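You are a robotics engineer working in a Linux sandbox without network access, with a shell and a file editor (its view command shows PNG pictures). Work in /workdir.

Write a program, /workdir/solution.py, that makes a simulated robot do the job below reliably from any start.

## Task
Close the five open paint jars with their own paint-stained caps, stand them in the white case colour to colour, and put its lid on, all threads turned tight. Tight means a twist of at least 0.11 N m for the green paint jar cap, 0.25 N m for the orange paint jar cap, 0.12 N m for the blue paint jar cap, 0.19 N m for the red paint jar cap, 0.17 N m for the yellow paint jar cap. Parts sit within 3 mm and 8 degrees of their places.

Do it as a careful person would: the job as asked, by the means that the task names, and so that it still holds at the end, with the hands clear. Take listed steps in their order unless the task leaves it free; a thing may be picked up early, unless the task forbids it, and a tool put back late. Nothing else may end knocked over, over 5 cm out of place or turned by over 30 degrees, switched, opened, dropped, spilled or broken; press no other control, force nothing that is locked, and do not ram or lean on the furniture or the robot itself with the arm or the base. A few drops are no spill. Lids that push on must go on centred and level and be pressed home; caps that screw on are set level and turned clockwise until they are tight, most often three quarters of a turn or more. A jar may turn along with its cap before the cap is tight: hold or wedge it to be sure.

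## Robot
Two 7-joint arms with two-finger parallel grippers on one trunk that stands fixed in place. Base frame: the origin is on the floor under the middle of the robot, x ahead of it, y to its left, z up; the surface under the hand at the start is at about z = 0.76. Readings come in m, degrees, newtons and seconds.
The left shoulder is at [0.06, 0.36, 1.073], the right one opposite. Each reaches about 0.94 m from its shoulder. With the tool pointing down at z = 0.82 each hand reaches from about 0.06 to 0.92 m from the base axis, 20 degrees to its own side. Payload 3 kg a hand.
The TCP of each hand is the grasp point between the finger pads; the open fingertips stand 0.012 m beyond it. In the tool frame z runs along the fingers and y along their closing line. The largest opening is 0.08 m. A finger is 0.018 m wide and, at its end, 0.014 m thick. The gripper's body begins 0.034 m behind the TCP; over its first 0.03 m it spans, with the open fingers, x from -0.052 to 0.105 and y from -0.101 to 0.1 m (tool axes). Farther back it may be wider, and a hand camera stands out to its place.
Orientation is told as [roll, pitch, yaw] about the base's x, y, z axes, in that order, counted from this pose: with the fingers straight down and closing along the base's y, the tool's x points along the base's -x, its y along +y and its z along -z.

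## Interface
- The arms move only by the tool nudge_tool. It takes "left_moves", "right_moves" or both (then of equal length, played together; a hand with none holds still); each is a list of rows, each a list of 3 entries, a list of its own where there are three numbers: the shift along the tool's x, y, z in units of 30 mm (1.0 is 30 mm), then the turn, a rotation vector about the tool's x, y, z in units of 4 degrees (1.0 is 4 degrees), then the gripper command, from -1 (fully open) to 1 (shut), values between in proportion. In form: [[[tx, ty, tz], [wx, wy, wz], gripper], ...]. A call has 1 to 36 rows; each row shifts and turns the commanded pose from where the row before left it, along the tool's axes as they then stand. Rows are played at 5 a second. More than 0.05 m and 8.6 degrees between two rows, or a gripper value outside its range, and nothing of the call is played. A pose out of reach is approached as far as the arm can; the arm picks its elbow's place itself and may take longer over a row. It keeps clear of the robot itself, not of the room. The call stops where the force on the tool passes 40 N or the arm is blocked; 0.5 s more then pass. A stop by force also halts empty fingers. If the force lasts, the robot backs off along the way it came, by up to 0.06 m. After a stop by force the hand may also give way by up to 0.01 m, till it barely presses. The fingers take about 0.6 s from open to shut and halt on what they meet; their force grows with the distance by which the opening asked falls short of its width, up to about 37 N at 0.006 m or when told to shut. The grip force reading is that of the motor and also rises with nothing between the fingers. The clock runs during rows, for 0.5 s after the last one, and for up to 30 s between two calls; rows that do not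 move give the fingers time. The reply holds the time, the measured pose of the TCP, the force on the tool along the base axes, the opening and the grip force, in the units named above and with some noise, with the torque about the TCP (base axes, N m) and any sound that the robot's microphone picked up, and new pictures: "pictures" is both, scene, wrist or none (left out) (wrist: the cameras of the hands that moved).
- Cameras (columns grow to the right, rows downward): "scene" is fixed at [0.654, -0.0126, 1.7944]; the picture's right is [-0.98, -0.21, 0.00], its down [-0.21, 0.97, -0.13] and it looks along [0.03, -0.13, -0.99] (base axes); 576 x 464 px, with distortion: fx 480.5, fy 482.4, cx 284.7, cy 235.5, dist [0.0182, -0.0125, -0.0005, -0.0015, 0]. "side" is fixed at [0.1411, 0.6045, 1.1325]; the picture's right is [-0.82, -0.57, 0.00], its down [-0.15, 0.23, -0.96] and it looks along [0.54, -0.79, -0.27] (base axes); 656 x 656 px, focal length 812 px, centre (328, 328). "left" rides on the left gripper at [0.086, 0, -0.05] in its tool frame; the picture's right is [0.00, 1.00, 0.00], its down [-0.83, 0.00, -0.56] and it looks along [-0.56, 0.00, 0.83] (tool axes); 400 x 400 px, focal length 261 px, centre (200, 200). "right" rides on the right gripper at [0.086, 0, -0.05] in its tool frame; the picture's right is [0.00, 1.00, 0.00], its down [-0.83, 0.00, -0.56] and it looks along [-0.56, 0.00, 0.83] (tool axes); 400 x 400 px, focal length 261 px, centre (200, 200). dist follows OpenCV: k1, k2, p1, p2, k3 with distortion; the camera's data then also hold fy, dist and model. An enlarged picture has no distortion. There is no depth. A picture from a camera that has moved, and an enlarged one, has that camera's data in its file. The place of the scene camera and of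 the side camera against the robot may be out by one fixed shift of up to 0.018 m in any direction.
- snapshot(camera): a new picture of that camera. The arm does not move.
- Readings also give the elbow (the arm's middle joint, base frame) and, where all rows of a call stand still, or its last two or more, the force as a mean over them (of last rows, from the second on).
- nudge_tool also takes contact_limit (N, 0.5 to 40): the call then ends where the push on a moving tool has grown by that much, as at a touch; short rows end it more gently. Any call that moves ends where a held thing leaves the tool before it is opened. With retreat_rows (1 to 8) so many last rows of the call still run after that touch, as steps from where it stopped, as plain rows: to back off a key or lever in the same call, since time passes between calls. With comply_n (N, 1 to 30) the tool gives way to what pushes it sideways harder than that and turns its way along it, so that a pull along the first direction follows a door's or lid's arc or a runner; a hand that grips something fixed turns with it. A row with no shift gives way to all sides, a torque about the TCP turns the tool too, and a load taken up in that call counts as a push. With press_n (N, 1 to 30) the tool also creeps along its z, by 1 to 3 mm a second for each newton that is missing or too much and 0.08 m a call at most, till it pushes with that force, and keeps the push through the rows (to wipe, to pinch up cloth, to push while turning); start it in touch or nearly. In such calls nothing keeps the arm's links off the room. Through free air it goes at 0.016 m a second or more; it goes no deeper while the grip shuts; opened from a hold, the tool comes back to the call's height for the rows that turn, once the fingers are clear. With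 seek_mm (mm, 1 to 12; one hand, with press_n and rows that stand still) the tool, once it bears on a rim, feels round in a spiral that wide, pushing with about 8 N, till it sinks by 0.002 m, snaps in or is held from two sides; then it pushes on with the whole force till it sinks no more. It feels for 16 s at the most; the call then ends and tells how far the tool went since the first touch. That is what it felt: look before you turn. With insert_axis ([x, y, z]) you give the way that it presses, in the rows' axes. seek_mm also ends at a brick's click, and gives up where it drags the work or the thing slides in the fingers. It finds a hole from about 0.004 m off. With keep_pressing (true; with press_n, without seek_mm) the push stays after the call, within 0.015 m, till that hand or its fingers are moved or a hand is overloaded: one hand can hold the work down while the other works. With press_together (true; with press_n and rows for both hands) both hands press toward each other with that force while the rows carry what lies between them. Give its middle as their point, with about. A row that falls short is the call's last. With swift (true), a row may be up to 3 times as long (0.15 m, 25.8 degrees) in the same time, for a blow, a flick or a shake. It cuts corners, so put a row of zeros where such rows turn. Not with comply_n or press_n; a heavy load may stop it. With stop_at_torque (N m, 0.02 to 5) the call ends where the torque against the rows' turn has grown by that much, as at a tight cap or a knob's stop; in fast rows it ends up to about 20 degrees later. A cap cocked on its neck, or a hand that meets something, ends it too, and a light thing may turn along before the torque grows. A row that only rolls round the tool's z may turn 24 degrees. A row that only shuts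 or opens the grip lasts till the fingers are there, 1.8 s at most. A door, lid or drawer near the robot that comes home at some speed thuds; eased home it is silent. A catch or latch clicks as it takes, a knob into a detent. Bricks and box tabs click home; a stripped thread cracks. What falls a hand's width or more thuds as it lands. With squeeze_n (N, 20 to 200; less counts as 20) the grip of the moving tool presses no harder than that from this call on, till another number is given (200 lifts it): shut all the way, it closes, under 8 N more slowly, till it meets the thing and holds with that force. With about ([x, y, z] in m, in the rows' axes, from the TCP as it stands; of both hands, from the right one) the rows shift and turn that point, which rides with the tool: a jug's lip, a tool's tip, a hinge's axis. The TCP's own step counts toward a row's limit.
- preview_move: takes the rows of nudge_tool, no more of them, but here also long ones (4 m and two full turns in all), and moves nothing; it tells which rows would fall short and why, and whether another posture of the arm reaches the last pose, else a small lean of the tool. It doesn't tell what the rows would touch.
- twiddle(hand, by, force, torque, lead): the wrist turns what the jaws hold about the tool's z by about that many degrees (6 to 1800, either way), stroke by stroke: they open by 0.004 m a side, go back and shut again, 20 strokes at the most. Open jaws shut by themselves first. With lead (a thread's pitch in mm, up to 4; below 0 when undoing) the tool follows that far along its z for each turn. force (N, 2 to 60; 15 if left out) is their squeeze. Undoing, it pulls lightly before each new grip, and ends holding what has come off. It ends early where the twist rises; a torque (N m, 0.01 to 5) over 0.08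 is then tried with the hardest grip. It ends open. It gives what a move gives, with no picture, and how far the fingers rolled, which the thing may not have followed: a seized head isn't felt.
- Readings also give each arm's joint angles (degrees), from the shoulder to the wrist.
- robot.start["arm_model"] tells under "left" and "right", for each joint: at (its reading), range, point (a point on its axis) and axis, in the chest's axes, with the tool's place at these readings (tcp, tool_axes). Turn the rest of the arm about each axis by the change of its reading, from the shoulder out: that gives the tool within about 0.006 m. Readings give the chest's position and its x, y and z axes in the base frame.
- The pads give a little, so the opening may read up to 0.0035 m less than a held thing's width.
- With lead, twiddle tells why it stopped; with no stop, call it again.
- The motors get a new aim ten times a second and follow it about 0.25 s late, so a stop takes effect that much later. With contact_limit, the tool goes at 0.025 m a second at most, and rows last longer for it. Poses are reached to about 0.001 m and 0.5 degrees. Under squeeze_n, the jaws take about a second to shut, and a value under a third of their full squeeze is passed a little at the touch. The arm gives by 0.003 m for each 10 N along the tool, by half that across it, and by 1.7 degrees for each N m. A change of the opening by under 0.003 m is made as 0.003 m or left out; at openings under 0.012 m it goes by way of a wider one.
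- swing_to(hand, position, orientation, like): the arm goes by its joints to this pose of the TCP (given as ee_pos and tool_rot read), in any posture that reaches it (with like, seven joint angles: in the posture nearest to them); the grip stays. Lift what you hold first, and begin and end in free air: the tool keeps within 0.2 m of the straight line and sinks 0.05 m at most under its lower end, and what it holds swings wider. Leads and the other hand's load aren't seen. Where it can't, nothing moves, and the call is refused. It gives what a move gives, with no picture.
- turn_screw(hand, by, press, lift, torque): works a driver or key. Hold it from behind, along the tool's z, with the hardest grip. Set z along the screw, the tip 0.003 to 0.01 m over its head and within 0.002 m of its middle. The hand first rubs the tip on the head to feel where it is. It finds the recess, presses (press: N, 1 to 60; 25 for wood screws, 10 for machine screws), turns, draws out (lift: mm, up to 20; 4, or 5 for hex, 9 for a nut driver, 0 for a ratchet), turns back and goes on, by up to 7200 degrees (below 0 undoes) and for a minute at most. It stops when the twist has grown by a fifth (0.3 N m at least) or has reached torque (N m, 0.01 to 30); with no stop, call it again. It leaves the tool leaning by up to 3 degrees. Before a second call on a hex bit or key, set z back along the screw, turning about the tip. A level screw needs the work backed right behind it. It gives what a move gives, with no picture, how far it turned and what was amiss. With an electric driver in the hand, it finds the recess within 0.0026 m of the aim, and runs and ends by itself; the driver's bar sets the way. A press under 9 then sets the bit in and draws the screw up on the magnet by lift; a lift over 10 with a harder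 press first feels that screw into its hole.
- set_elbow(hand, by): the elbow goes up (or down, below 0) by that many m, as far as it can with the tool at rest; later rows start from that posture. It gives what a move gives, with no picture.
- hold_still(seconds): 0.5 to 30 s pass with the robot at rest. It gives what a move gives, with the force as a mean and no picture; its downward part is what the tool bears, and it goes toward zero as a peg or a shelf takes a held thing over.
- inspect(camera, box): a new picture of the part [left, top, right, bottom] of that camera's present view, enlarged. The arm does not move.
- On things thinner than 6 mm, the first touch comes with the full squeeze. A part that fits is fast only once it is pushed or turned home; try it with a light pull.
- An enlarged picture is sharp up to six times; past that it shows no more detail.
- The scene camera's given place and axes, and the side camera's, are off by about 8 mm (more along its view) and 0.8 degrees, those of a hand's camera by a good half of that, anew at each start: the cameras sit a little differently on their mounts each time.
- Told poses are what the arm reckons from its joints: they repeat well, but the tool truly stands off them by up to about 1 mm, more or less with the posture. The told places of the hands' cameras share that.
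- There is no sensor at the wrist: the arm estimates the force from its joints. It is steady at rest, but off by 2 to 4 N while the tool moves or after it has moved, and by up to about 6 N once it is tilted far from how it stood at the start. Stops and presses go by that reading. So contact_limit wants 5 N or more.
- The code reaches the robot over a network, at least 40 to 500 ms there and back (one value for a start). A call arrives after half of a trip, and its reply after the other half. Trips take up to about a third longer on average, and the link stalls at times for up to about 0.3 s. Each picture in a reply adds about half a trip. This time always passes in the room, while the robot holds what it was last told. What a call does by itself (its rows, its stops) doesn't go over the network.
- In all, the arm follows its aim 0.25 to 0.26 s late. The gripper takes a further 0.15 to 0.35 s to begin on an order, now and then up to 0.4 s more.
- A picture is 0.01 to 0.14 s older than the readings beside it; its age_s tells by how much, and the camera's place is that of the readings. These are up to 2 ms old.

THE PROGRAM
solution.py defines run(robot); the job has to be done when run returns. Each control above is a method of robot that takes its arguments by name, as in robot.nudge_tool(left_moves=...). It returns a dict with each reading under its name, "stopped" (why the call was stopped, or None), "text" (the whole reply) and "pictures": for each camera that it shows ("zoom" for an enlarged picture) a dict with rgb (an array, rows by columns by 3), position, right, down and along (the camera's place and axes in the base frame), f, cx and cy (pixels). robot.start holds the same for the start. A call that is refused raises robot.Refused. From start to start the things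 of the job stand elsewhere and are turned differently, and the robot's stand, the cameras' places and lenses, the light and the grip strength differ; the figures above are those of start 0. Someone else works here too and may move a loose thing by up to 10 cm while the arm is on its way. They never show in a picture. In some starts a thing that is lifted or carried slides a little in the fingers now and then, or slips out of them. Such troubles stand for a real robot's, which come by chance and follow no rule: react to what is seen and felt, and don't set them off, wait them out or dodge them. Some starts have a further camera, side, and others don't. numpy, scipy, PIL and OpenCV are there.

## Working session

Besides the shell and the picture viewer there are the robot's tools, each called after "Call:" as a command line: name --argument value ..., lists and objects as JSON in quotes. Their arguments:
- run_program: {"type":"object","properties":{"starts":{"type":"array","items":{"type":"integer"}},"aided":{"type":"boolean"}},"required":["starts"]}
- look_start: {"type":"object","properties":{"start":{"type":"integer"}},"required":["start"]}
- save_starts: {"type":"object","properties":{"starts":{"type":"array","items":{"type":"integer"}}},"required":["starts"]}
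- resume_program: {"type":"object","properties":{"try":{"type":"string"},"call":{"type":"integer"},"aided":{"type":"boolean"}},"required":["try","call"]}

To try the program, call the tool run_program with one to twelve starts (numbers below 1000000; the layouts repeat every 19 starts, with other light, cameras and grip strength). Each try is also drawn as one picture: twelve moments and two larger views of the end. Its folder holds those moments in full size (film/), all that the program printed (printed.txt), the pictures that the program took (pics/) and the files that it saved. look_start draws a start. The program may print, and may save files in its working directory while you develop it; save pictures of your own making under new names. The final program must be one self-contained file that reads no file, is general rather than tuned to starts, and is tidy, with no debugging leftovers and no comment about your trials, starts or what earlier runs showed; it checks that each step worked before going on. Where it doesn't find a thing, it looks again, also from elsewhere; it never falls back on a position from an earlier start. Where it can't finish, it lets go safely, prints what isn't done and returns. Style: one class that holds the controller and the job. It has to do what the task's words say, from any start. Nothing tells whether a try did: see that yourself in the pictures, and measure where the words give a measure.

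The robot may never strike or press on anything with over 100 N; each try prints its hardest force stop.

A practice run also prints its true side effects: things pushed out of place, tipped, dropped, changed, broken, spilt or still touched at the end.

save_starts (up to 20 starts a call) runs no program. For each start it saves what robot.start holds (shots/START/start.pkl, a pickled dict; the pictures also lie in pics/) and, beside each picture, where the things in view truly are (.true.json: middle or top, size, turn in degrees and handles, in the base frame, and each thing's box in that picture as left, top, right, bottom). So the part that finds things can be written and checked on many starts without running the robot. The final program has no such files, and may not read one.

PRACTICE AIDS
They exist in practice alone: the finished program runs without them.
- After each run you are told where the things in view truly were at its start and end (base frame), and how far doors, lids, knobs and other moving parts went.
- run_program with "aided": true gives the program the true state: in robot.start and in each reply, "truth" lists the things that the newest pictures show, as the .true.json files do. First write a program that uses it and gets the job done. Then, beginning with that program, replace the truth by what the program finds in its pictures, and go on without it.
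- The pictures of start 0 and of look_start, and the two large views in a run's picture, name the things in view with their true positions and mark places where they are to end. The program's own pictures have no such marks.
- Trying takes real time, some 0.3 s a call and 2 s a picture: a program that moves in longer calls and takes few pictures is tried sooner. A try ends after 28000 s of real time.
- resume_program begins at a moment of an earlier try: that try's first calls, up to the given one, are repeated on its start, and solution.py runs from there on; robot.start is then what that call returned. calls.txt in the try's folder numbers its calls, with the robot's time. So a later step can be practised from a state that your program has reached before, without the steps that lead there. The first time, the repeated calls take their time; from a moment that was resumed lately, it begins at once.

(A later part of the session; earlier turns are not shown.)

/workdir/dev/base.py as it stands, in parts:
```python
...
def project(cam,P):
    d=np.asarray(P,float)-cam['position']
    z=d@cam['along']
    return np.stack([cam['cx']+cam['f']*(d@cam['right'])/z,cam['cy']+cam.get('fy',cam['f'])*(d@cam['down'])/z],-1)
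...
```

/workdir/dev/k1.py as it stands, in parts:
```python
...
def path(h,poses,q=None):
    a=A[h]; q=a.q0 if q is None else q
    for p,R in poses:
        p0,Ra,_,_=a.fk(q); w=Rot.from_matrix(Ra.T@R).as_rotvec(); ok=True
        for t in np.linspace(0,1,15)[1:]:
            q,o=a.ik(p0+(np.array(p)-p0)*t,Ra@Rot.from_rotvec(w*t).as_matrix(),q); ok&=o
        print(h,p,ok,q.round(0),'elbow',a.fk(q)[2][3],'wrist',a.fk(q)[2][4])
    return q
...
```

```bash
cd /workdir; cat dev/g1.py; cat dev/ortho.py; cat dev/mt.py; cat dev/sheet.py
```

```text
import sys,json,glob,itertools; sys.path.insert(0,'dev')
from base import *
np.set_printoptions(precision=4,suppress=True,linewidth=160)
def truth(s):
    T={}
    for f in glob.glob(f'shots/{s}/pics/*.true.json'):
        for t in json.load(open(f))['things']: T[t['name']]=t
    return T
def boxpts(x,y,z,d=0.004):
    g=[np.linspace(a,b,max(2,int((b-a)/d)+1)) for a,b in(x,y,z)]
    P=np.stack(np.meshgrid(*g,indexing='ij'),-1).reshape(-1,3)
    m=np.zeros(len(P),bool)
    for i,(a,b) in enumerate((x,y,z)): m|=np.isclose(P[:,i],a)|np.isclose(P[:,i],b)
    return P[m]
body=boxpts((-1,1),(-0.102,0.102),(-0.12,-0.034),0.006) if 0 else None
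B=boxpts((-0.02,0.02),(-0.102,0.102),(-0.09,-0.034),0.005); B[:,0]*=1+(-0.034-B[:,2])/0.086*0.55
B=np.r_[B,boxpts((-0.054,-0.03),(-0.02,0.02),(-0.086,-0.048),0.006),boxpts((0.07,0.104),(-0.015,0.015),(-0.085,-0.05),0.006)]
def fingers(w):
    F=boxpts((-0.009,0.009),(0,0.014),(-0.034,0.012),0.003); F[:,1]*=1+np.clip(-0.008-F[:,2],0,1)/0.026*0.85; F[:,1]+=w/2
    return np.r_[F,F*[1,-1,1]]
def cyl(P,c,r,h):
    a=np.linalg.norm(P[:,:2]-c[:2],axis=1)-r; b=P[:,2]-0.76-h
    return np.where((a>0)|(b>0),np.hypot(np.maximum(a,0),np.maximum(b,0)),np.maximum(a,b)).min()
def obst(P,o):
    P=P-o
    q=(P[:,:2]-[0.797,-0.325])@Rz(-10)[:2,:2]; a=np.stack([-q[:,0],q[:,1],P[:,2]-0.825],1)
    box=np.where((a>0).any(1),np.linalg.norm(np.maximum(a,0),axis=1),a.max(1)).min()
    t=np.linspace(0,0.15,40); C=np.array([0.724,-0.359,0.7916])-np.outer(t,[0.99,0.12,0.06]); r=np.interp(t,[0,0.022,0.04,0.06],[0.002,0.009,0.015,0.018])
    gun=(np.linalg.norm(P[:,None]-C,axis=2)-r).min()
    gun=min(gun,cyl(P,np.array([0.68,-0.33]),0.012,0.037))
    return box,gun,min(cyl(P,np.array([0.701,-0.355]),0.048,0.014),cyl(P,np.array([0.863,-0.30]),0.02,0.025))
if __name__=='__main__':
  for s in map(int,sys.argv[1:]):
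    d=pickle.load(open(f'shots/{s}/start.pkl','rb')); arm=Arm(d['arm_model']['right'],np.array(d['chest position'])); T=truth(s)
    caps={c:np.array(T[c+' paint jar cap']['centre']) for c in 'yellow orange blue green red'.split()}
    o=caps['red']-[0.758,-0.302,0.766]; res={c:[] for c in caps}
    for c,p in caps.items():
        F=fingers(T[c+' paint jar cap']['size'][0]+0.005)
        for yaw in range(-110,215,10):
            for tilt in range(-20,50,5):
                R=Rz(yaw)@Ry(tilt)@R0
                tcp=np.r_[p[:2],0.76+0.003+0.012*np.cos(np.radians(tilt))+0.009*abs(np.sin(np.radians(tilt)))]
                tcp[:2]-=R[:2,2]/np.cos(np.radians(tilt))*(tcp[2]-0.768)
                w=tcp-0.207*R[:,2]-[0.06,-0.36,1.073]; ww=w-R[:,2]*(w@R[:,2]); w=w-0.088*ww/np.linalg.norm(ww)
                reach=0.7195-np.linalg.norm(w)
                if reach<0.004: continue
                PF=F@R.T+tcp; PB=B@R.T+tcp
                ob=obst(np.r_[PF,PB],o)
                res[c].append((yaw,tilt,reach,ob,{k:cyl(PF,v,T[k+' paint jar cap']['size'][0]/2,0.012) for k,v in caps.items() if k!=c},PB[:,2].min()-0.76))
    best=[]
    for order in itertools.permutations(caps):
        sc=[]
        for i,c in enumerate(order):
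            v=[(min(min(r[3]),r[5]-0.008,*[2*r[4][k] for k in order[i+1:]]),r[:4],min([r[4][k] for k in order[i+1:]]+[1])) for r in res[c]]
            sc.append(max(v,key=lambda a:a[0]))
        best.append((sorted(a[0] for a in sc),order,sc))
    best.sort(key=lambda a:a[0],reverse=True)
    for b in best[:2]:
        print(s,b[1])
        for c,a in zip(b[1],b[2]): print('    ',c,'%.4f'%a[0],a[1][:2],'reach %.3f'%a[1][2],np.array(a[1][3]),'cap %.4f'%a[2])
import pickle,json,glob,numpy as np,cv2
def proj(cam,P):
    d=P-cam['position']; z=d@cam['along']; x=d@cam['right']/z; y=d@cam['down']/z
    if 'dist' in cam:
        k1,k2,p1,p2,k3=cam['dist']; r=x*x+y*y; g=1+k1*r+k2*r*r+k3*r**3
        x,y=x*g+2*p1*x*y+p2*(r+2*x*x), y*g+p1*(r+2*y*y)+2*p2*x*y
    return cam['cx']+cam['f']*x,cam['cy']+cam.get('fy',cam['f'])*y
def ortho(cam,x0,x1,y0,y1,res,z):
    X,Y=np.meshgrid(np.arange(x1,x0,-res),np.arange(y1,y0,-res),indexing='ij')
    u,v=proj(cam,np.stack([X,Y,np.full_like(X,z)],-1))
    return cv2.remap(cam['rgb'],u.astype('f4'),v.astype('f4'),cv2.INTER_CUBIC)
if __name__=='__main__':
    ims=[]
    for s in range(19):
        d=pickle.load(open(f'shots/{s}/start.pkl','rb'))
        im=ortho(d['pictures']['scene'],0.2,1.1,-0.6,0.45,0.003,0.77)[:,:,::-1].copy()
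        cv2.putText(im,str(s),(5,20),0,0.7,(0,255,255),2); ims.append(im)
    ims.append(ims[0]*0)
    cv2.imwrite('dev/v.png',np.vstack([np.hstack(ims[i:i+5]) for i in range(0,20,5)]))
import sys,cv2,numpy as np,glob,os
# usage: mt.py out cols size files...
out,cols,size=sys.argv[1],int(sys.argv[2]),int(sys.argv[3])
ims=[]
for f in sys.argv[4:]:
    im=cv2.imread(f); k=size/max(im.shape[:2]); im=cv2.resize(im,None,fx=k,fy=k,interpolation=cv2.INTER_AREA if k<1 else cv2.INTER_CUBIC)
    c=np.zeros((size,size,3),np.uint8); c[:im.shape[0],:im.shape[1]]=im[:size,:size]
    cv2.putText(c,os.path.basename(f)[:-4],(3,14),0,0.5,(0,255,255),1); ims.append(c)
while len(ims)%cols: ims.append(np.zeros_like(ims[0]))
cv2.imwrite(out,np.vstack([np.hstack(ims[i:i+cols]) for i in range(0,len(ims),cols)]))
import pickle,sys,cv2,numpy as np
data,T=pickle.load(open(sys.argv[1]+'/data.pkl','rb'))
ims=[]
for d in data:
    im=d['cam']['rgb'][:,:,::-1]; k=300/max(im.shape[:2]); im=cv2.resize(im,None,fx=k,fy=k,interpolation=cv2.INTER_AREA); c=np.zeros((300,300,3),np.uint8); c[:im.shape[0],:im.shape[1]]=im
    cv2.putText(c,d['tag'],(3,14),0,0.5,(0,0,255),1); ims.append(c)
while len(ims)%6: ims.append(ims[0]*0)
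cv2.imwrite('dev/v.png',np.vstack([np.hstack(ims[i:i+6]) for i in range(0,len(ims),6)]))
```

View /workdir/start0/pics/000_scene.png

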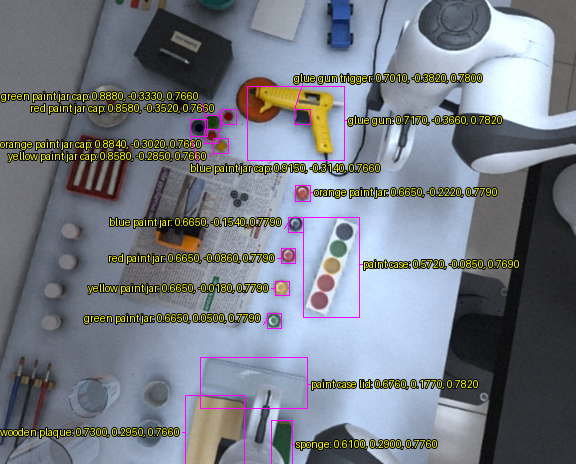

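```bash
cd /workdir; python dev/sheet.py runs/011_start21; cp dev/v.png dev/v1.png; python - <<'E'
import pickle
data,T=pickle.load(open('runs/011_start21/data.pkl','rb'))
for k,v in T.items(): print(k,v)
for d in data: print(d['tag'],d['cam']['position'],d['cam'].keys())
E
```

```text
paint case {'name': 'paint case', 'centre': [0.464, -0.064, 0.769], 'size': [0.204, 0.053, 0.018], 'yaw': -83.0, 'tilt': 0, 'foot_top_z': [0.76, 0.778]}
red paint jar {'name': 'red paint jar', 'centre': [0.565, -0.036, 0.779], 'size': [0.03, 0.03, 0.038], 'yaw': -90.0, 'tilt': 0, 'foot_top_z': [0.76, 0.798]}
orange paint jar {'name': 'orange paint jar', 'centre': [0.565, -0.172, 0.779], 'size': [0.03, 0.03, 0.038], 'yaw': -90.0, 'tilt': 0, 'foot_top_z': [0.76, 0.798]}
yellow paint jar {'name': 'yellow paint jar', 'centre': [0.565, 0.032, 0.779], 'size': [0.03, 0.03, 0.038], 'yaw': -90.0, 'tilt': 0, 'foot_top_z': [0.76, 0.798]}
green paint jar {'name': 'green paint jar', 'centre': [0.565, 0.1, 0.779], 'size': [0.03, 0.03, 0.038], 'yaw': -90.0, 'tilt': 0, 'foot_top_z': [0.76, 0.798]}
blue paint jar {'name': 'blue paint jar', 'centre': [0.573, -0.091, 0.779], 'size': [0.03, 0.03, 0.038], 'yaw': -91.0, 'tilt': 0, 'foot_top_z': [0.76, 0.798]}
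paint case lid {'name': 'paint case lid', 'centre': [0.486, 0.161, 0.782], 'size': [0.204, 0.053, 0.044], 'yaw': -103.0, 'tilt': 0, 'foot_top_z': [0.76, 0.804]}
red paint jar cap {'name': 'red paint jar cap', 'centre': [0.758, -0.302, 0.766], 'size': [0.03, 0.03, 0.012], 'yaw': -90.0, 'tilt': 180, 'foot_top_z': [0.76, 0.772]}
orange paint jar cap {'name': 'orange paint jar cap', 'centre': [0.784, -0.252, 0.766], 'size': [0.03, 0.03, 0.012], 'yaw': -90.0, 'tilt': 180, 'foot_top_z': [0.76, 0.772]}
yellow paint jar cap {'name': 'yellow paint jar cap', 'centre': [0.758, -0.235, 0.766], 'size': [0.03, 0.03, 0.012], 'yaw': -90.0, 'tilt': 180, 'foot_top_z': [0.76, 0.773]}
green paint jar cap {'name': 'green paint jar cap', 'centre': [0.788, -0.283, 0.766], 'size': [0.03, 0.03, 0.012], 'yaw': -90.0, 'tilt': 180, 'foot_top_z': [0.76, 0.772]}
blue paint jar cap {'name': 'blue paint jar cap', 'centre': [0.82, -0.255, 0.766], 'size': [0.033, 0.033, 0.012], 'yaw': -91.0, 'tilt': 180, 'foot_top_z': [0.76, 0.772]}
glue gun trigger {'name': 'glue gun trigger', 'centre': [0.601, -0.332, 0.78], 'handles': [[0.613, -0.329, 0.782]], 'moves': 'slides', 'axis': [-0.99, -0.13, -0.12], 'now': -0.0, 'shut_open': [0.0, 0.014]}
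glue gun {'name': 'glue gun', 'centre': [0.616, -0.316, 0.782], 'size': [0.211, 0.144, 0.031], 'yaw': 7.0, 'tilt': 7, 'foot_top_z': [0.753, 0.812]}
glue gun stand {'name': 'glue gun stand', 'centre': [0.68, -0.335, 0.79], 'moves': 'turns', 'axis': [-0.12, 0.01, 0.99], 'pivot': [0.677, -0.345, 0.79], 'now': 0.0, 'shut_open': [0.0, 80.0]}
toy wheel {'name': 'toy wheel', 'centre': [0.762, -0.054, 0.808], 'size': [0.017, 0.017, 0.005], 'yaw': -80.0, 'tilt': 1, 'foot_top_z': [0.805, 0.81]}
sponge {'name': 'sponge', 'centre': [0.51, 0.34, 0.776], 'corners': [[0.546, 0.3, 0.763], [0.533, 0.388, 0.763], [0.474, 0.38, 0.777], [0.487, 0.291, 0.789]], 'top_z': 0.792}
wooden plaque {'name': 'wooden plaque', 'centre': [0.63, 0.345, 0.766], 'size': [0.14, 0.1, 0.012], 'yaw': -86.0, 'tilt': 0, 'foot_top_z': [0.76, 0.772]}
steel box lid {'name': 'steel box lid', 'centre': [0.871, -0.402, 0.826], 'handles': [[0.878, -0.373, 0.851]], 'moves': 'turns', 'axis': [0.97, -0.23, 0.0], 'pivot': [0.858, -0.461, 0.823], 'now': -0.0, 'shut_open': [0.0, 105.0]}
clay saucer {'name': 'clay saucer', 'centre': [0.701, -0.356, 0.767], 'size': [0.103, 0.103, 0.013], 'yaw': -90.0, 'tilt': 0, 'foot_top_z': [0.76, 0.773]}
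clay beetle {'name': 'clay beetle', 'centre': [0.864, -0.305, 0.768], 'size': [0.036, 0.042, 0.02], 'yaw': -90.0, 'tilt': 1, 'foot_top_z': [0.758, 0.779]}
sanding block {'name': 'sanding block', 'centre': [0.515, 0.52, 0.775], 'size': [0.11, 0.062, 0.03], 'yaw': -96.0, 'tilt': 0, 'foot_top_z': [0.76, 0.79]}
newspaper {'name': 'newspaper', 'centre': [0.751, -0.047, 0.761], 'corners': [[0.901, 0.117, 0.764], [0.641, 0.132, 0.774], [0.601, -0.211, 0.766], [0.875, -0.231, 0.76]], 'top_z': 0.783, 'own_corners': [[0.635, 0.127, 0.783], [0.601, -0.211, 0.766], [0.875, -0.231, 0.76], [0.901, 0.117, 0.764]], 'lies_open': 1.0}
toy rickshaw {'name': 'toy rickshaw', 'centre': [0.795, -0.03, 0.785], 'size': [0.094, 0.05, 0.062], 'yaw': -3.0, 'tilt': 90, 'foot_top_z': [0.76, 0.811]}
L1 [0.4491 0.2994 1.1302] dict_keys(['position', 'right', 'down', 'along', 'f', 'cx', 'cy', 'age_s', 'rgb'])
R1 [ 0.4494 -0.2006  1.1299] dict_keys(['position', 'right', 'down', 'along', 'f', 'cx', 'cy', 'age_s', 'rgb'])
fing [ 0.4494 -0.2006  1.1299] dict_keys(['position', 'right', 'down', 'along', 'f', 'cx', 'cy', 'age_s', 'rgb'])
R2 [ 0.6797 -0.2808  1.1296] dict_keys(['position', 'right', 'down', 'along', 'f', 'cx', 'cy', 'age_s', 'rgb'])
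C0 [ 0.8111 -0.2955  1.0096] dict_keys(['position', 'right', 'down', 'along', 'f', 'cx', 'cy', 'age_s', 'rgb'])
C1 [ 0.761  -0.3961  0.9901] dict_keys(['position', 'right', 'down', 'along', 'f', 'cx', 'cy', 'age_s', 'rgb'])
C2 [ 0.6512 -0.2669  0.9597] dict_keys(['position', 'right', 'down', 'along', 'f', 'cx', 'cy', 'age_s', 'rgb'])
C3 [ 0.7417 -0.1254  0.9802] dict_keys(['position', 'right', 'down', 'along', 'f', 'cx', 'cy', 'age_s', 'rgb'])
L2 [0.3993 0.4489 1.13  ] dict_keys(['position', 'right', 'down', 'along', 'f', 'cx', 'cy', 'age_s', 'rgb'])
R3 [ 4.4940e-01 -1.0000e-03  1.0996e+00] dict_keys(['position', 'right', 'down', 'along', 'f', 'cx', 'cy', 'age_s', 'rgb'])
Jorange [ 0.6502 -0.1882  0.8998] dict_keys(['position', 'right', 'down', 'along', 'f', 'cx', 'cy', 'age_s', 'rgb'])
Jblue [ 0.6476 -0.1344  0.9003] dict_keys(['position', 'right', 'down', 'along', 'f', 'cx', 'cy', 'age_s', 'rgb'])
Jyellow [0.6491 0.0162 0.9006] dict_keys(['position', 'right', 'down', 'along', 'f', 'cx', 'cy', 'age_s', 'rgb'])
Jgreen [0.6194 0.0332 0.9003] dict_keys(['position', 'right', 'down', 'along', 'f', 'cx', 'cy', 'age_s', 'rgb'])
case [ 0.475  -0.1506  0.9091] dict_keys(['position', 'right', 'down', 'along', 'f', 'cx', 'cy', 'age_s', 'rgb'])
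R4 [ 0.3993 -0.3515  1.0997] dict_keys(['position', 'right', 'down', 'along', 'f', 'cx', 'cy', 'age_s', 'rgb'])
lid0 [0.4856 0.1606 1.0302] dict_keys(['position', 'right', 'down', 'along', 'f', 'cx', 'cy', 'age_s', 'rgb'])
lid1 [0.4076 0.1792 0.9802] dict_keys(['position', 'right', 'down', 'along', 'f', 'cx', 'cy', 'age_s', 'rgb'])
fing [0.4076 0.1791 0.9802] dict_keys(['position', 'right', 'down', 'along', 'f', 'cx', 'cy', 'age_s', 'rgb'])
scene [0.4039 0.0339 1.7834] dict_keys(['position', 'right', 'down', 'along', 'f', 'cx', 'cy', 'fy', 'dist', 'model', 'age_s', 'rgb'])
```

View /workdir/dev/v1.png

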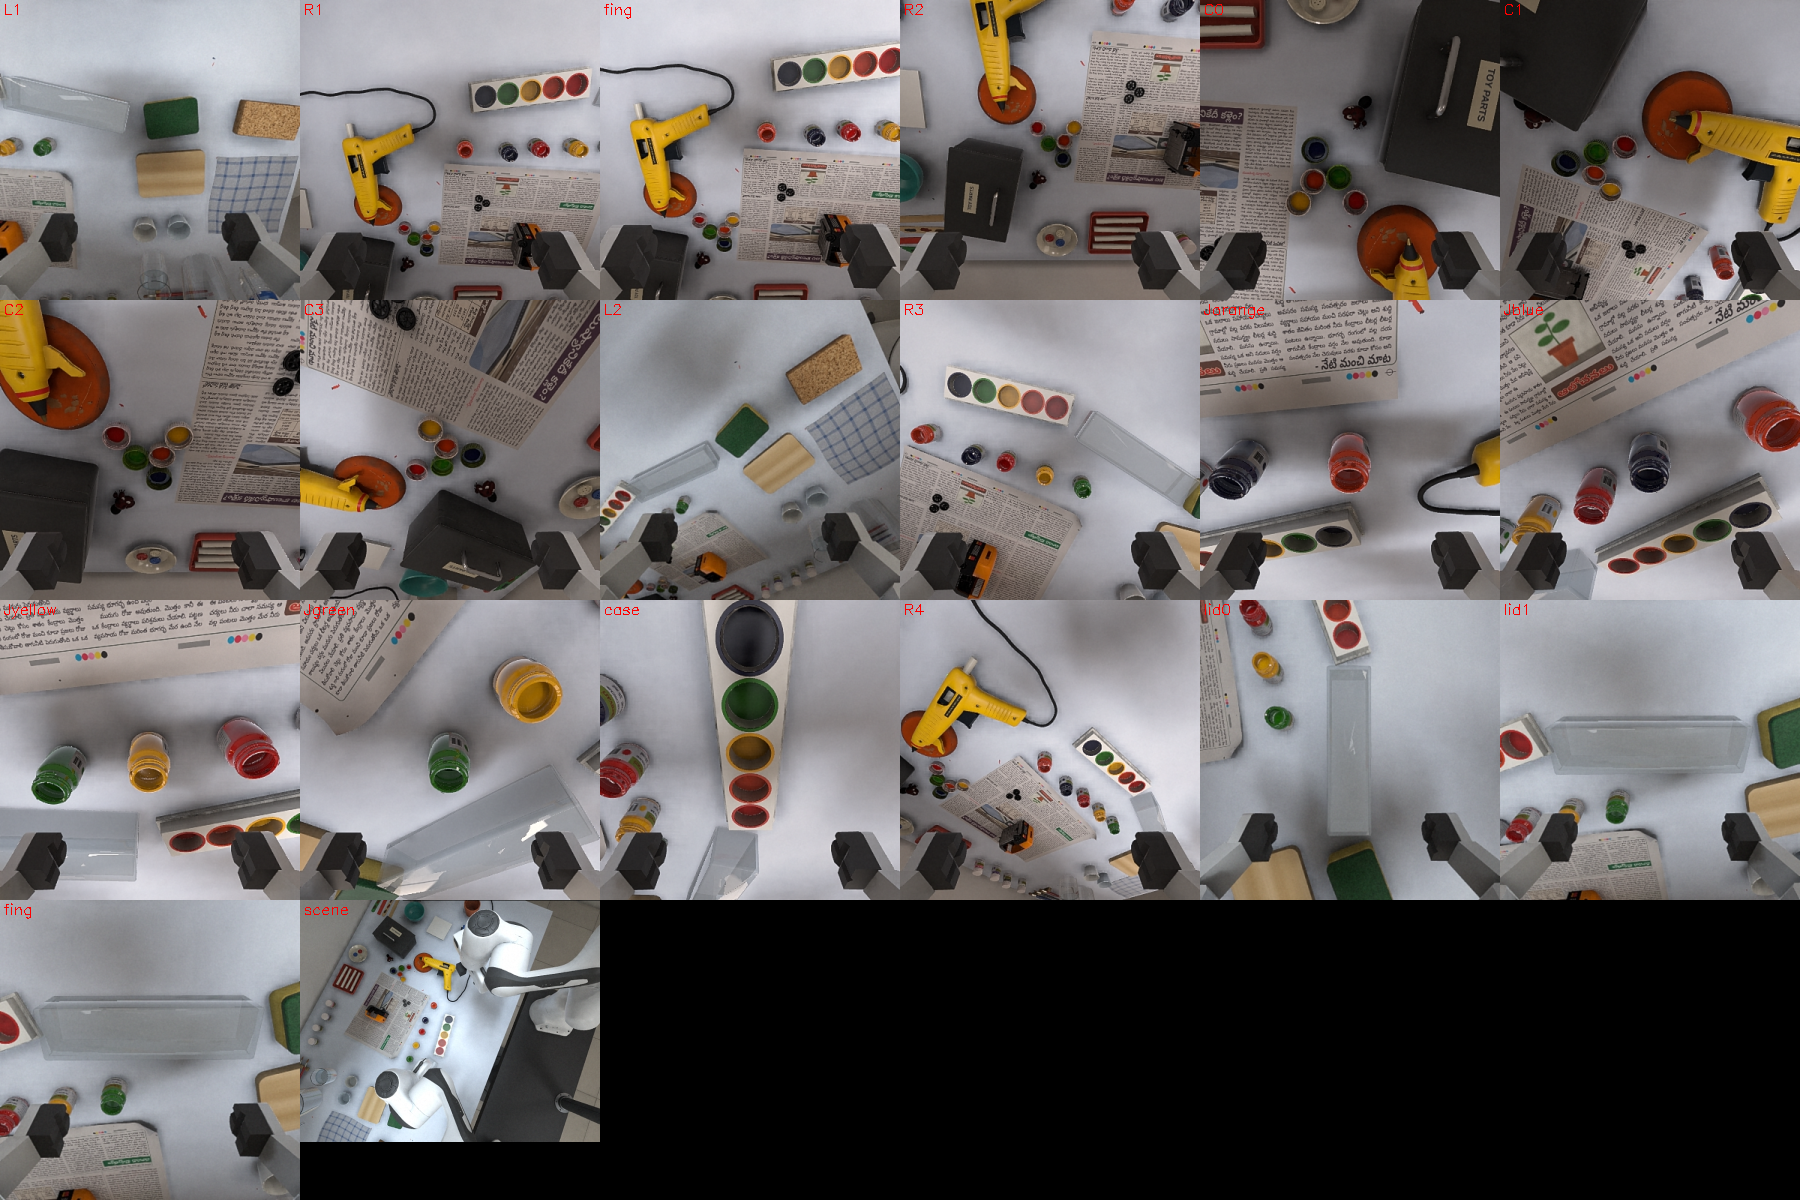

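```bash
cd /workdir; cat > dev/crops.py <<'E'
import sys,pickle; sys.path.insert(0,'dev')
from base import *
import glob
def crop(cam,P,half,size=300):
    u=project(cam,P); z=(np.array(P)-cam['position'])@cam['along']; h=half*cam['f']/z; k=size/(2*h)
    M=np.array([[k,0,size/2-k*u[0]],[0,k,size/2-k*u[1]]])
    return cv2.warpAffine(cam['rgb'],M,(size,size),flags=cv2.INTER_CUBIC)[:,:,::-1]
rows=[]
for f in sorted(glob.glob('runs/011_*'))[:5]:
    data,T=pickle.load(open(f+'/data.pkl','rb')); D={}
    for d in data: D.setdefault(d['tag'],d)
    c=np.mean([T[k]['centre'] for k in T if k.endswith('cap')],0)
    r=[crop(D[t]['cam'],c,0.065) if t in D else np.zeros((300,300,3),np.uint8) for t in ('R2','C0','C2')]
    r+=[crop(D['J'+k]['cam'],T[k+' paint jar']['centre'],0.035) for k in('orange','blue','yellow')]
    rows.append(np.hstack(r))
cv2.imwrite('dev/v.png',np.vstack(rows))
E
python dev/crops.py; ls runs/008_start1/pics runs/010_start1/pics runs/005_start1/pics | grep png | tr '\n' ' '
```

```text
000_left.png 000_right.png 000_scene.png 000_side.png 006_right.png 010_right.png 018_left.png 022_left.png 023_right.png 026_left.png 037_scene.png 039_right.png 046_right.png 049_zoom.png 068_left.png 072_left.png 073_side.png 084_left.png 089_left.png 094_left.png 099_left.png 104_left.png 109_left.png 079_left.png 082_left.png 090_right.png 091_right.png 093_zoom.png 095_right.png 096_zoom.png 100_right.png 104_left.png 107_left.png 110_left.png 112_left.png 115_left.png 116_scene.png 118_scene.png 119_zoom.png 123_scene.png 124_zoom.png 
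```

View /workdir/dev/v.png

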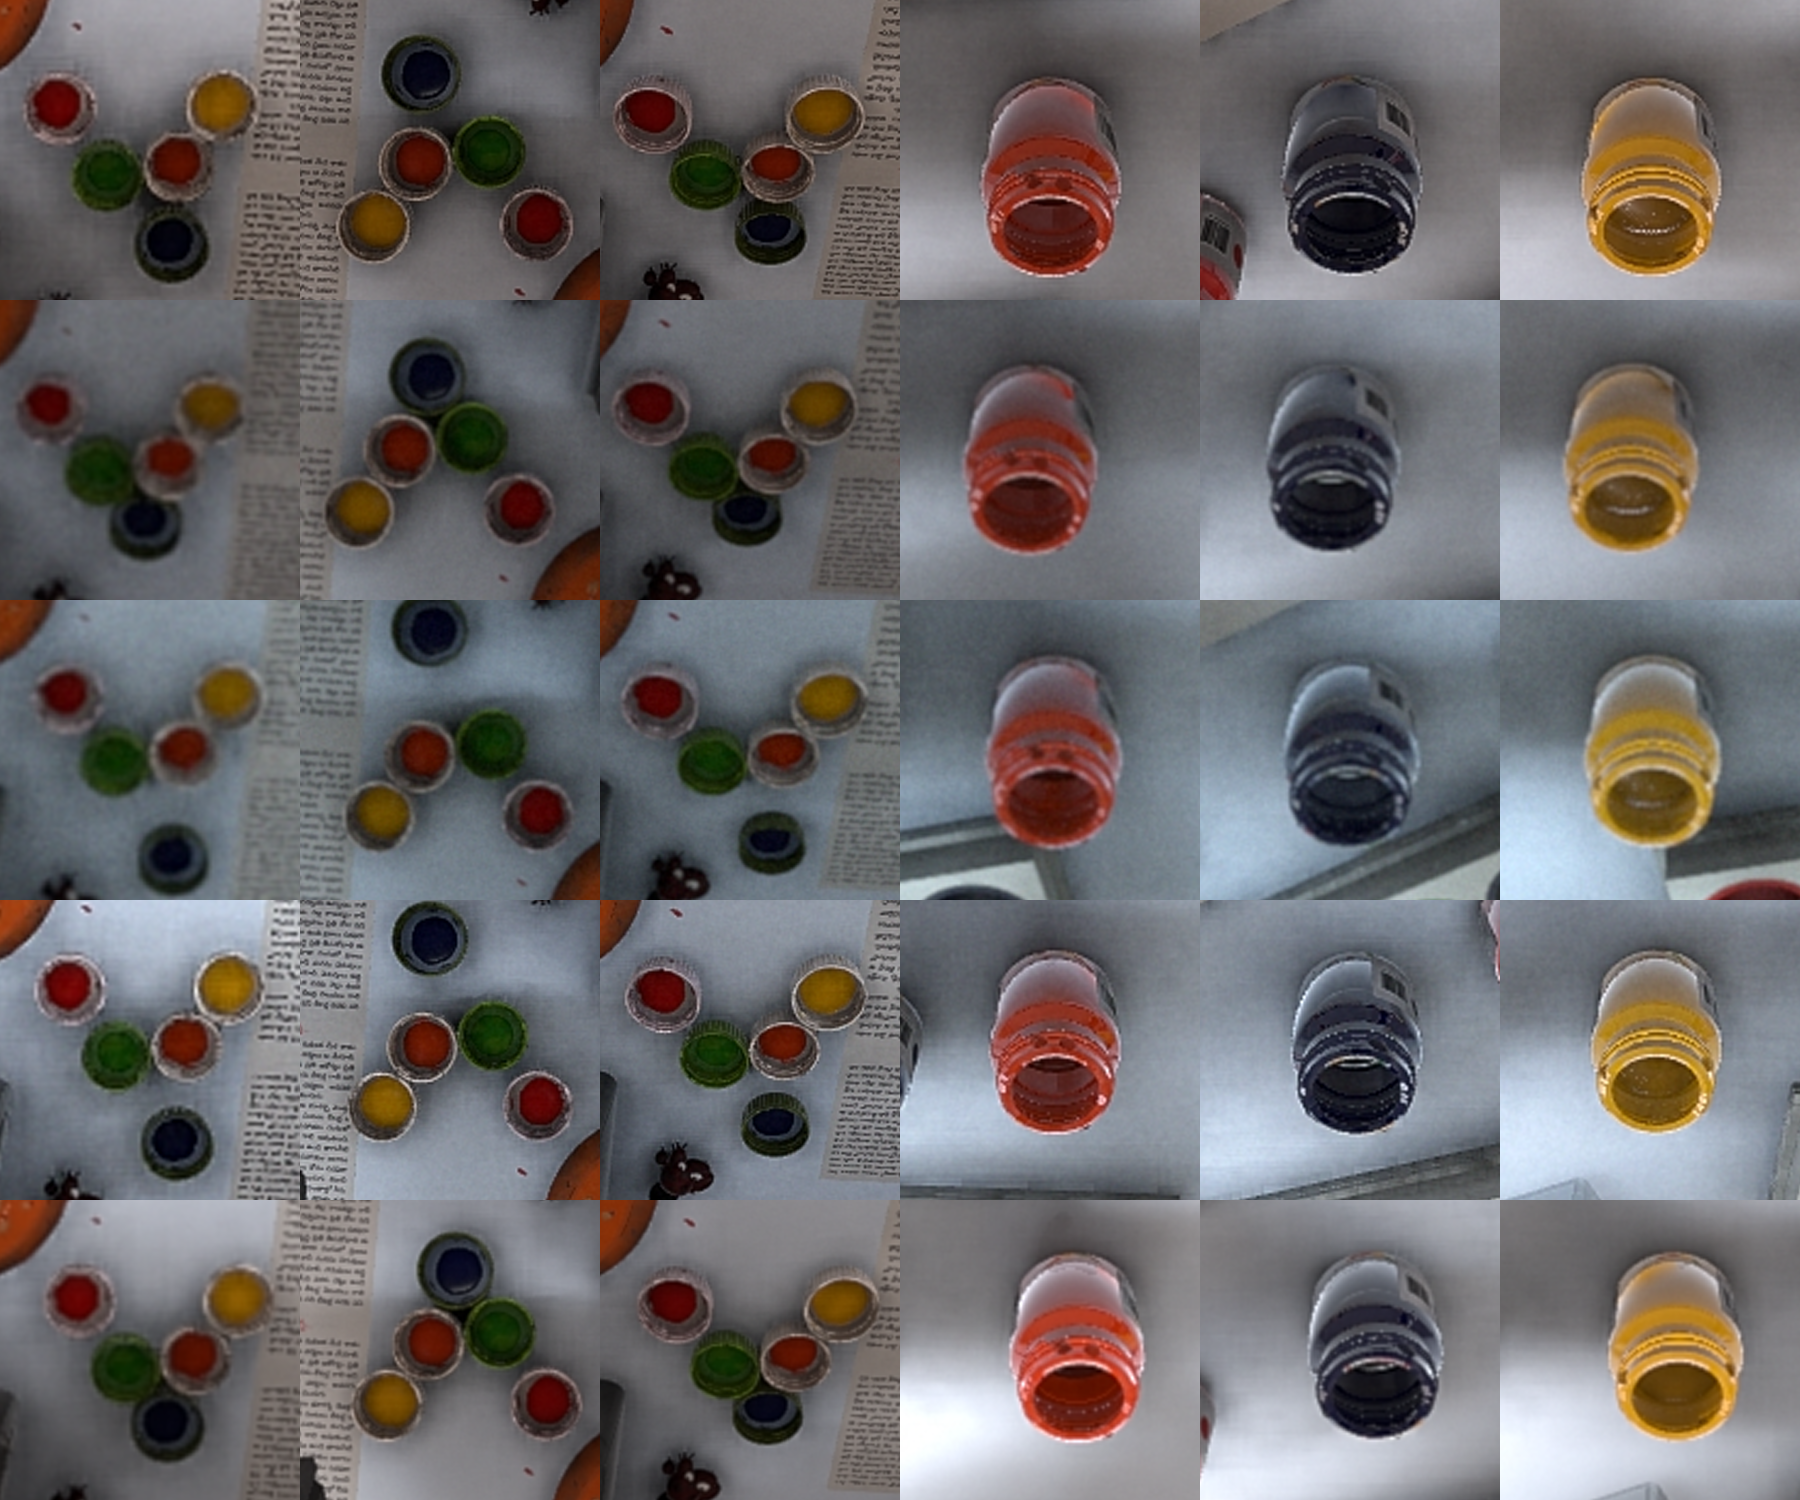

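```bash
cd /workdir; cat > dev/ba1.py <<'E'
import sys,pickle,glob,time,itertools; sys.path.insert(0,'dev')
from base import *
from scipy.optimize import least_squares
np.set_printoptions(precision=2,suppress=True,linewidth=160)
sift=cv2.SIFT_create(nfeatures=1500,contrastThreshold=0.02)
def feats(cam):
    g=cv2.cvtColor(cam['rgb'],cv2.COLOR_RGB2GRAY); m=np.full(g.shape,255,np.uint8); m[285:,:125]=0; m[285:,275:]=0
    g=cv2.createCLAHE(2.0,(4,4)).apply(g)
    k,d=sift.detectAndCompute(g,m)
    uv=np.array([x.pt for x in k])-0.25+OFF
    return np.c_[(uv-[cam['cx'],cam['cy']])/cam['f'],np.ones(len(uv))],d
def axes(c): return np.c_[c['right'],c['down'],c['along']]
def onplane(c,r,z=0.763):
    d=r@axes(c).T; return c['position']+d*((z-c['position'][2])/d[:,2])[:,None]
OFF=float(sys.argv[1]) if len(sys.argv)>1 else 0.5
def calib(V):
    F=[feats(v['cam']) for v in V]; P=[onplane(v['cam'],f[0]) for v,f in zip(V,F)]
    M=[]
    for i,j in itertools.combinations(range(len(V)),2):
        D=np.linalg.norm(P[i][:,None,:2]-P[j][None,:,:2],axis=2)<0.04
        S=np.sqrt(np.maximum(0,(F[i][1]**2).sum(1)[:,None]+(F[j][1]**2).sum(1)[None]-2*F[i][1]@F[j][1].T)); S[~D]=1e3
        o=np.argsort(S,1)[:,:2]; a=np.arange(len(S)); ok=(S[a,o[:,0]]<0.75*np.minimum(S[a,o[:,1]],350))&(S.argmin(0)[o[:,0]]==a)
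        if ok.sum()>=8:
            M+=[(i,j,*F[i][0][k],*F[j][0][o[k,0]]) for k in a[ok]]
    M=np.array(M); I=M[:,0].astype(int); J=M[:,1].astype(int)
    A=np.array([axes(v['cam']) for v in V]); C=np.array([v['cam']['position'] for v in V]); H=np.array([v['h']=='left' for v in V]).astype(int)
    n=len(V)
    def res(x,full=False):
        m=x[:12].reshape(2,6); e=x[12:].reshape(n,6)
        Rr=Rot.from_rotvec(e[:,3:]*1e-3).as_matrix()@A@Rot.from_rotvec(m[H,3:]*1e-3).as_matrix(); Cc=C+np.einsum('nij,nj->ni',A,m[H,:3]*1e-3)+e[:,:3]*1e-3
        a=np.einsum('nij,nj->ni',Rr[I],M[:,2:5]); b=np.einsum('nij,nj->ni',Rr[J],M[:,5:8])
        a/=np.linalg.norm(a,axis=1)[:,None]; b/=np.linalg.norm(b,axis=1)[:,None]
        t=Cc[J]-Cc[I]; nn=np.cross(a,b); r=(nn*t).sum(1)/np.sqrt((np.cross(t,a)**2).sum(1)+(np.cross(t,b)**2).sum(1))*261/0.3
        if full:
            s=(np.cross(t,b)*nn).sum(1)/(nn*nn).sum(1); return r,Cc[I]+a*s[:,None]
        r=np.sign(r)*np.sqrt(2*np.log1p(r*r/2))
        return np.r_[r,(m/[5,5,8,9,9,9]).ravel(),(e/[.4,.4,.4,.8,.8,.8]).ravel()]
    x=np.zeros(12+6*n)
    x[:12]=least_squares(lambda y:res(np.r_[y,x[12:]],True)[0],x[:12],loss='soft_l1').x
    s=least_squares(res,x); r,X=res(s.x,True)
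    cov=np.linalg.inv(s.jac.T@s.jac)
    print(len(M),'inl',(abs(r)<2).mean().round(2),'rms',np.median(abs(r)).round(2),'z',np.percentile(X[abs(r)<2,2],[10,25,50,75]).round(4)*1000,'e',s.x[12:].reshape(n,6).std(0))
    print('   R',s.x[:6],'sd',np.sqrt(np.diag(cov))[:6]); print('   L',s.x[6:12],'sd',np.sqrt(np.diag(cov))[6:12])
    return s.x[:12].reshape(2,6)
if __name__=='__main__':
  out={}
  for f in sorted(glob.glob('runs/011_*')):
    data,T=pickle.load(open(f+'/data.pkl','rb')); t=time.time()
    V=[d for d in data if d['h']!='scene' and d['tag']!='fing']
    out[f]=calib(V); print(f,time.time()-t)
  pickle.dump(out,open('dev/ba.pkl','wb'))
E
python dev/ba1.py
```

```text
1577 inl 0.77 rms 0.44 z [758.3 758.8 759.1 759.6] e [0.1  0.15 0.11 0.24 0.26 0.24]
   R [ 0.9  -6.33  8.26 -2.2  -2.53  3.65] sd [0.2  0.42 0.62 0.77 0.68 0.73]
   L [-1.88 -1.58 -6.48  1.63 10.52 -1.25] sd [0.72 0.79 0.98 1.9  2.06 1.43]
runs/011_start21 4.418091773986816
1006 inl 0.56 rms 1.22 z [759.1 760.4 761.1 762.8] e [0.08 0.13 0.19 0.23 0.25 0.23]
   R [3.49 0.15 2.1  5.77 3.88 1.97] sd [0.3  0.54 0.77 0.91 0.92 0.95]
   L [-0.99 -1.78  9.79  1.05  0.56 -2.24] sd [0.79 0.74 1.12 1.8  2.37 1.91]
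runs/011_start23 5.826887369155884
1785 inl 0.74 rms 0.53 z [758.3 758.7 759.1 760.1] e [0.1  0.14 0.09 0.2  0.15 0.24]
   R [ 0.64 -1.96  3.72 -2.17 -8.    1.64] sd [0.2  0.45 0.66 0.74 0.69 0.76]
   L [  2.36   0.82 -12.65  -5.19   6.48   5.4 ] sd [0.75 0.83 0.99 2.49 1.97 1.85]
runs/011_start24 8.457565069198608
1616 inl 0.74 rms 0.53 z [758.5 759.  759.4 760.3] e [0.13 0.13 0.19 0.16 0.19 0.25]
   R [  0.63   0.89  -0.85  -2.48 -10.58   5.21] sd [0.21 0.46 0.69 0.75 0.66 0.84]
   L [-1.32  6.7  -7.86 11.35 -3.62 -4.19] sd [1.06 1.16 4.01 3.23 2.43 3.87]
runs/011_start27 7.141232252120972
1765 inl 0.78 rms 0.44 z [758.9 759.3 759.6 760.7] e [0.13 0.11 0.12 0.22 0.19 0.16]
   R [-4.85  0.83  2.18  3.49 -3.55  1.29] sd [0.2  0.43 0.65 0.74 0.63 0.76]
   L [ 0.36 -3.69  7.36 -1.67 -4.37  1.31] sd [0.74 0.82 1.3  2.46 2.34 2.19]
runs/011_start31 5.168081998825073
1866 inl 0.77 rms 0.47 z [758.7 759.3 759.6 760.2] e [0.11 0.15 0.15 0.25 0.24 0.18]
   R [-0.04 -2.91 -1.5   2.92 -9.26 -0.91] sd [0.21 0.46 0.7  0.78 0.67 0.8 ]
   L [-2.95  2.79  2.61  3.49  5.56 18.88] sd [0.93 0.75 1.33 2.25 2.3  3.65]
runs/011_start33 8.351821184158325
870 inl 0.65 rms 0.83 z [759.3 760.2 760.8 762.3] e [0.17 0.17 0.16 0.17 0.22 0.27]
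   R [ 0.88 -2.45  1.96  4.55 -4.69  5.82] sd [0.29 0.53 0.76 0.9  0.89 1.  ]
   L [ -1.91  -1.89   0.45  13.43 -10.19  -1.76] sd [0.79 0.8  1.11 2.05 2.26 1.77]
runs/011_start37 3.6624066829681396
674 inl 0.64 rms 0.98 z [758.1 759.4 760.1 762. ] e [0.14 0.13 0.14 0.21 0.16 0.14]
   R [ 2.6   4.14 -0.53  8.76  3.26 -3.19] sd [0.31 0.62 0.92 0.95 0.92 1.02]
   L [ 1.18 -1.72  3.95  3.42 -3.32  5.55] sd [1.71 2.95 3.06 5.21 4.89 3.83]
runs/011_start38 2.83365535736084
```

```bash
cd /workdir; cat > dev/f1.py <<'E'
import sys,pickle,glob; sys.path.insert(0,'dev')
from base import *
B=pickle.load(open('dev/ba.pkl','rb'))
rows=[]
for f in sorted(glob.glob('runs/011_*')):
    data,T=pickle.load(open(f+'/data.pkl','rb'))
    V=[d for d in data if d['h']=='right' and d['tag']!='fing']
    im=np.max([cv2.GaussianBlur(v['cam']['rgb'],(0,0),0.5) for v in V],0)
    c=V[0]['cam']; A=np.c_[c['right'],c['down'],c['along']]; R=V[0]['R']; p=V[0]['p']
    if not rows: print(R.T@A,R.T@(c['position']-p))
    m=B[f][0]; At=R.T@A@Rot.from_rotvec(m[3:]*1e-3).as_matrix(); Ct=R.T@(c['position']-p+A@m[:3]*1e-3)
    # plane x=0.009 in the tool frame
    Z,Y=np.meshgrid(np.arange(0.03,-0.02,-0.0002),np.arange(-0.085,0.085,0.0002),indexing='ij')
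    d=(np.stack([np.full_like(Z,0.009),Y,Z],-1)-Ct)@At
    o=cv2.remap(im,(c['cx']-.5+c['f']*d[...,0]/d[...,2]).astype('f4'),(c['cy']-.5+c['f']*d[...,1]/d[...,2]).astype('f4'),cv2.INTER_CUBIC)
    o=(255*(o/255.)**0.6).astype('u1')
    for y in(-0.04,0.04): cv2.line(o,(int(round((y+0.085)/0.0002)),0),(int(round((y+0.085)/0.0002)),250),(255,0,0),1)
    for z in(0,0.012): cv2.line(o,(0,int(round((0.03-z)/0.0002))),(850,int(round((0.03-z)/0.0002))),(255,0,0),1)
    rows.append(o[:,:,::-1])
cv2.imwrite('dev/v.png',np.hstack([np.vstack(rows[:4]),np.vstack(rows[4:])]))
E
python dev/f1.py
```

```text
[[-9.39762617e-04 -8.27657432e-01 -5.61297024e-01]
 [ 9.99999873e-01 -8.45845868e-04 -3.81020118e-04]
 [-1.43158117e-04 -5.61297166e-01  8.27657511e-01]] [ 0.08642466 -0.00077643 -0.0504194 ]
```

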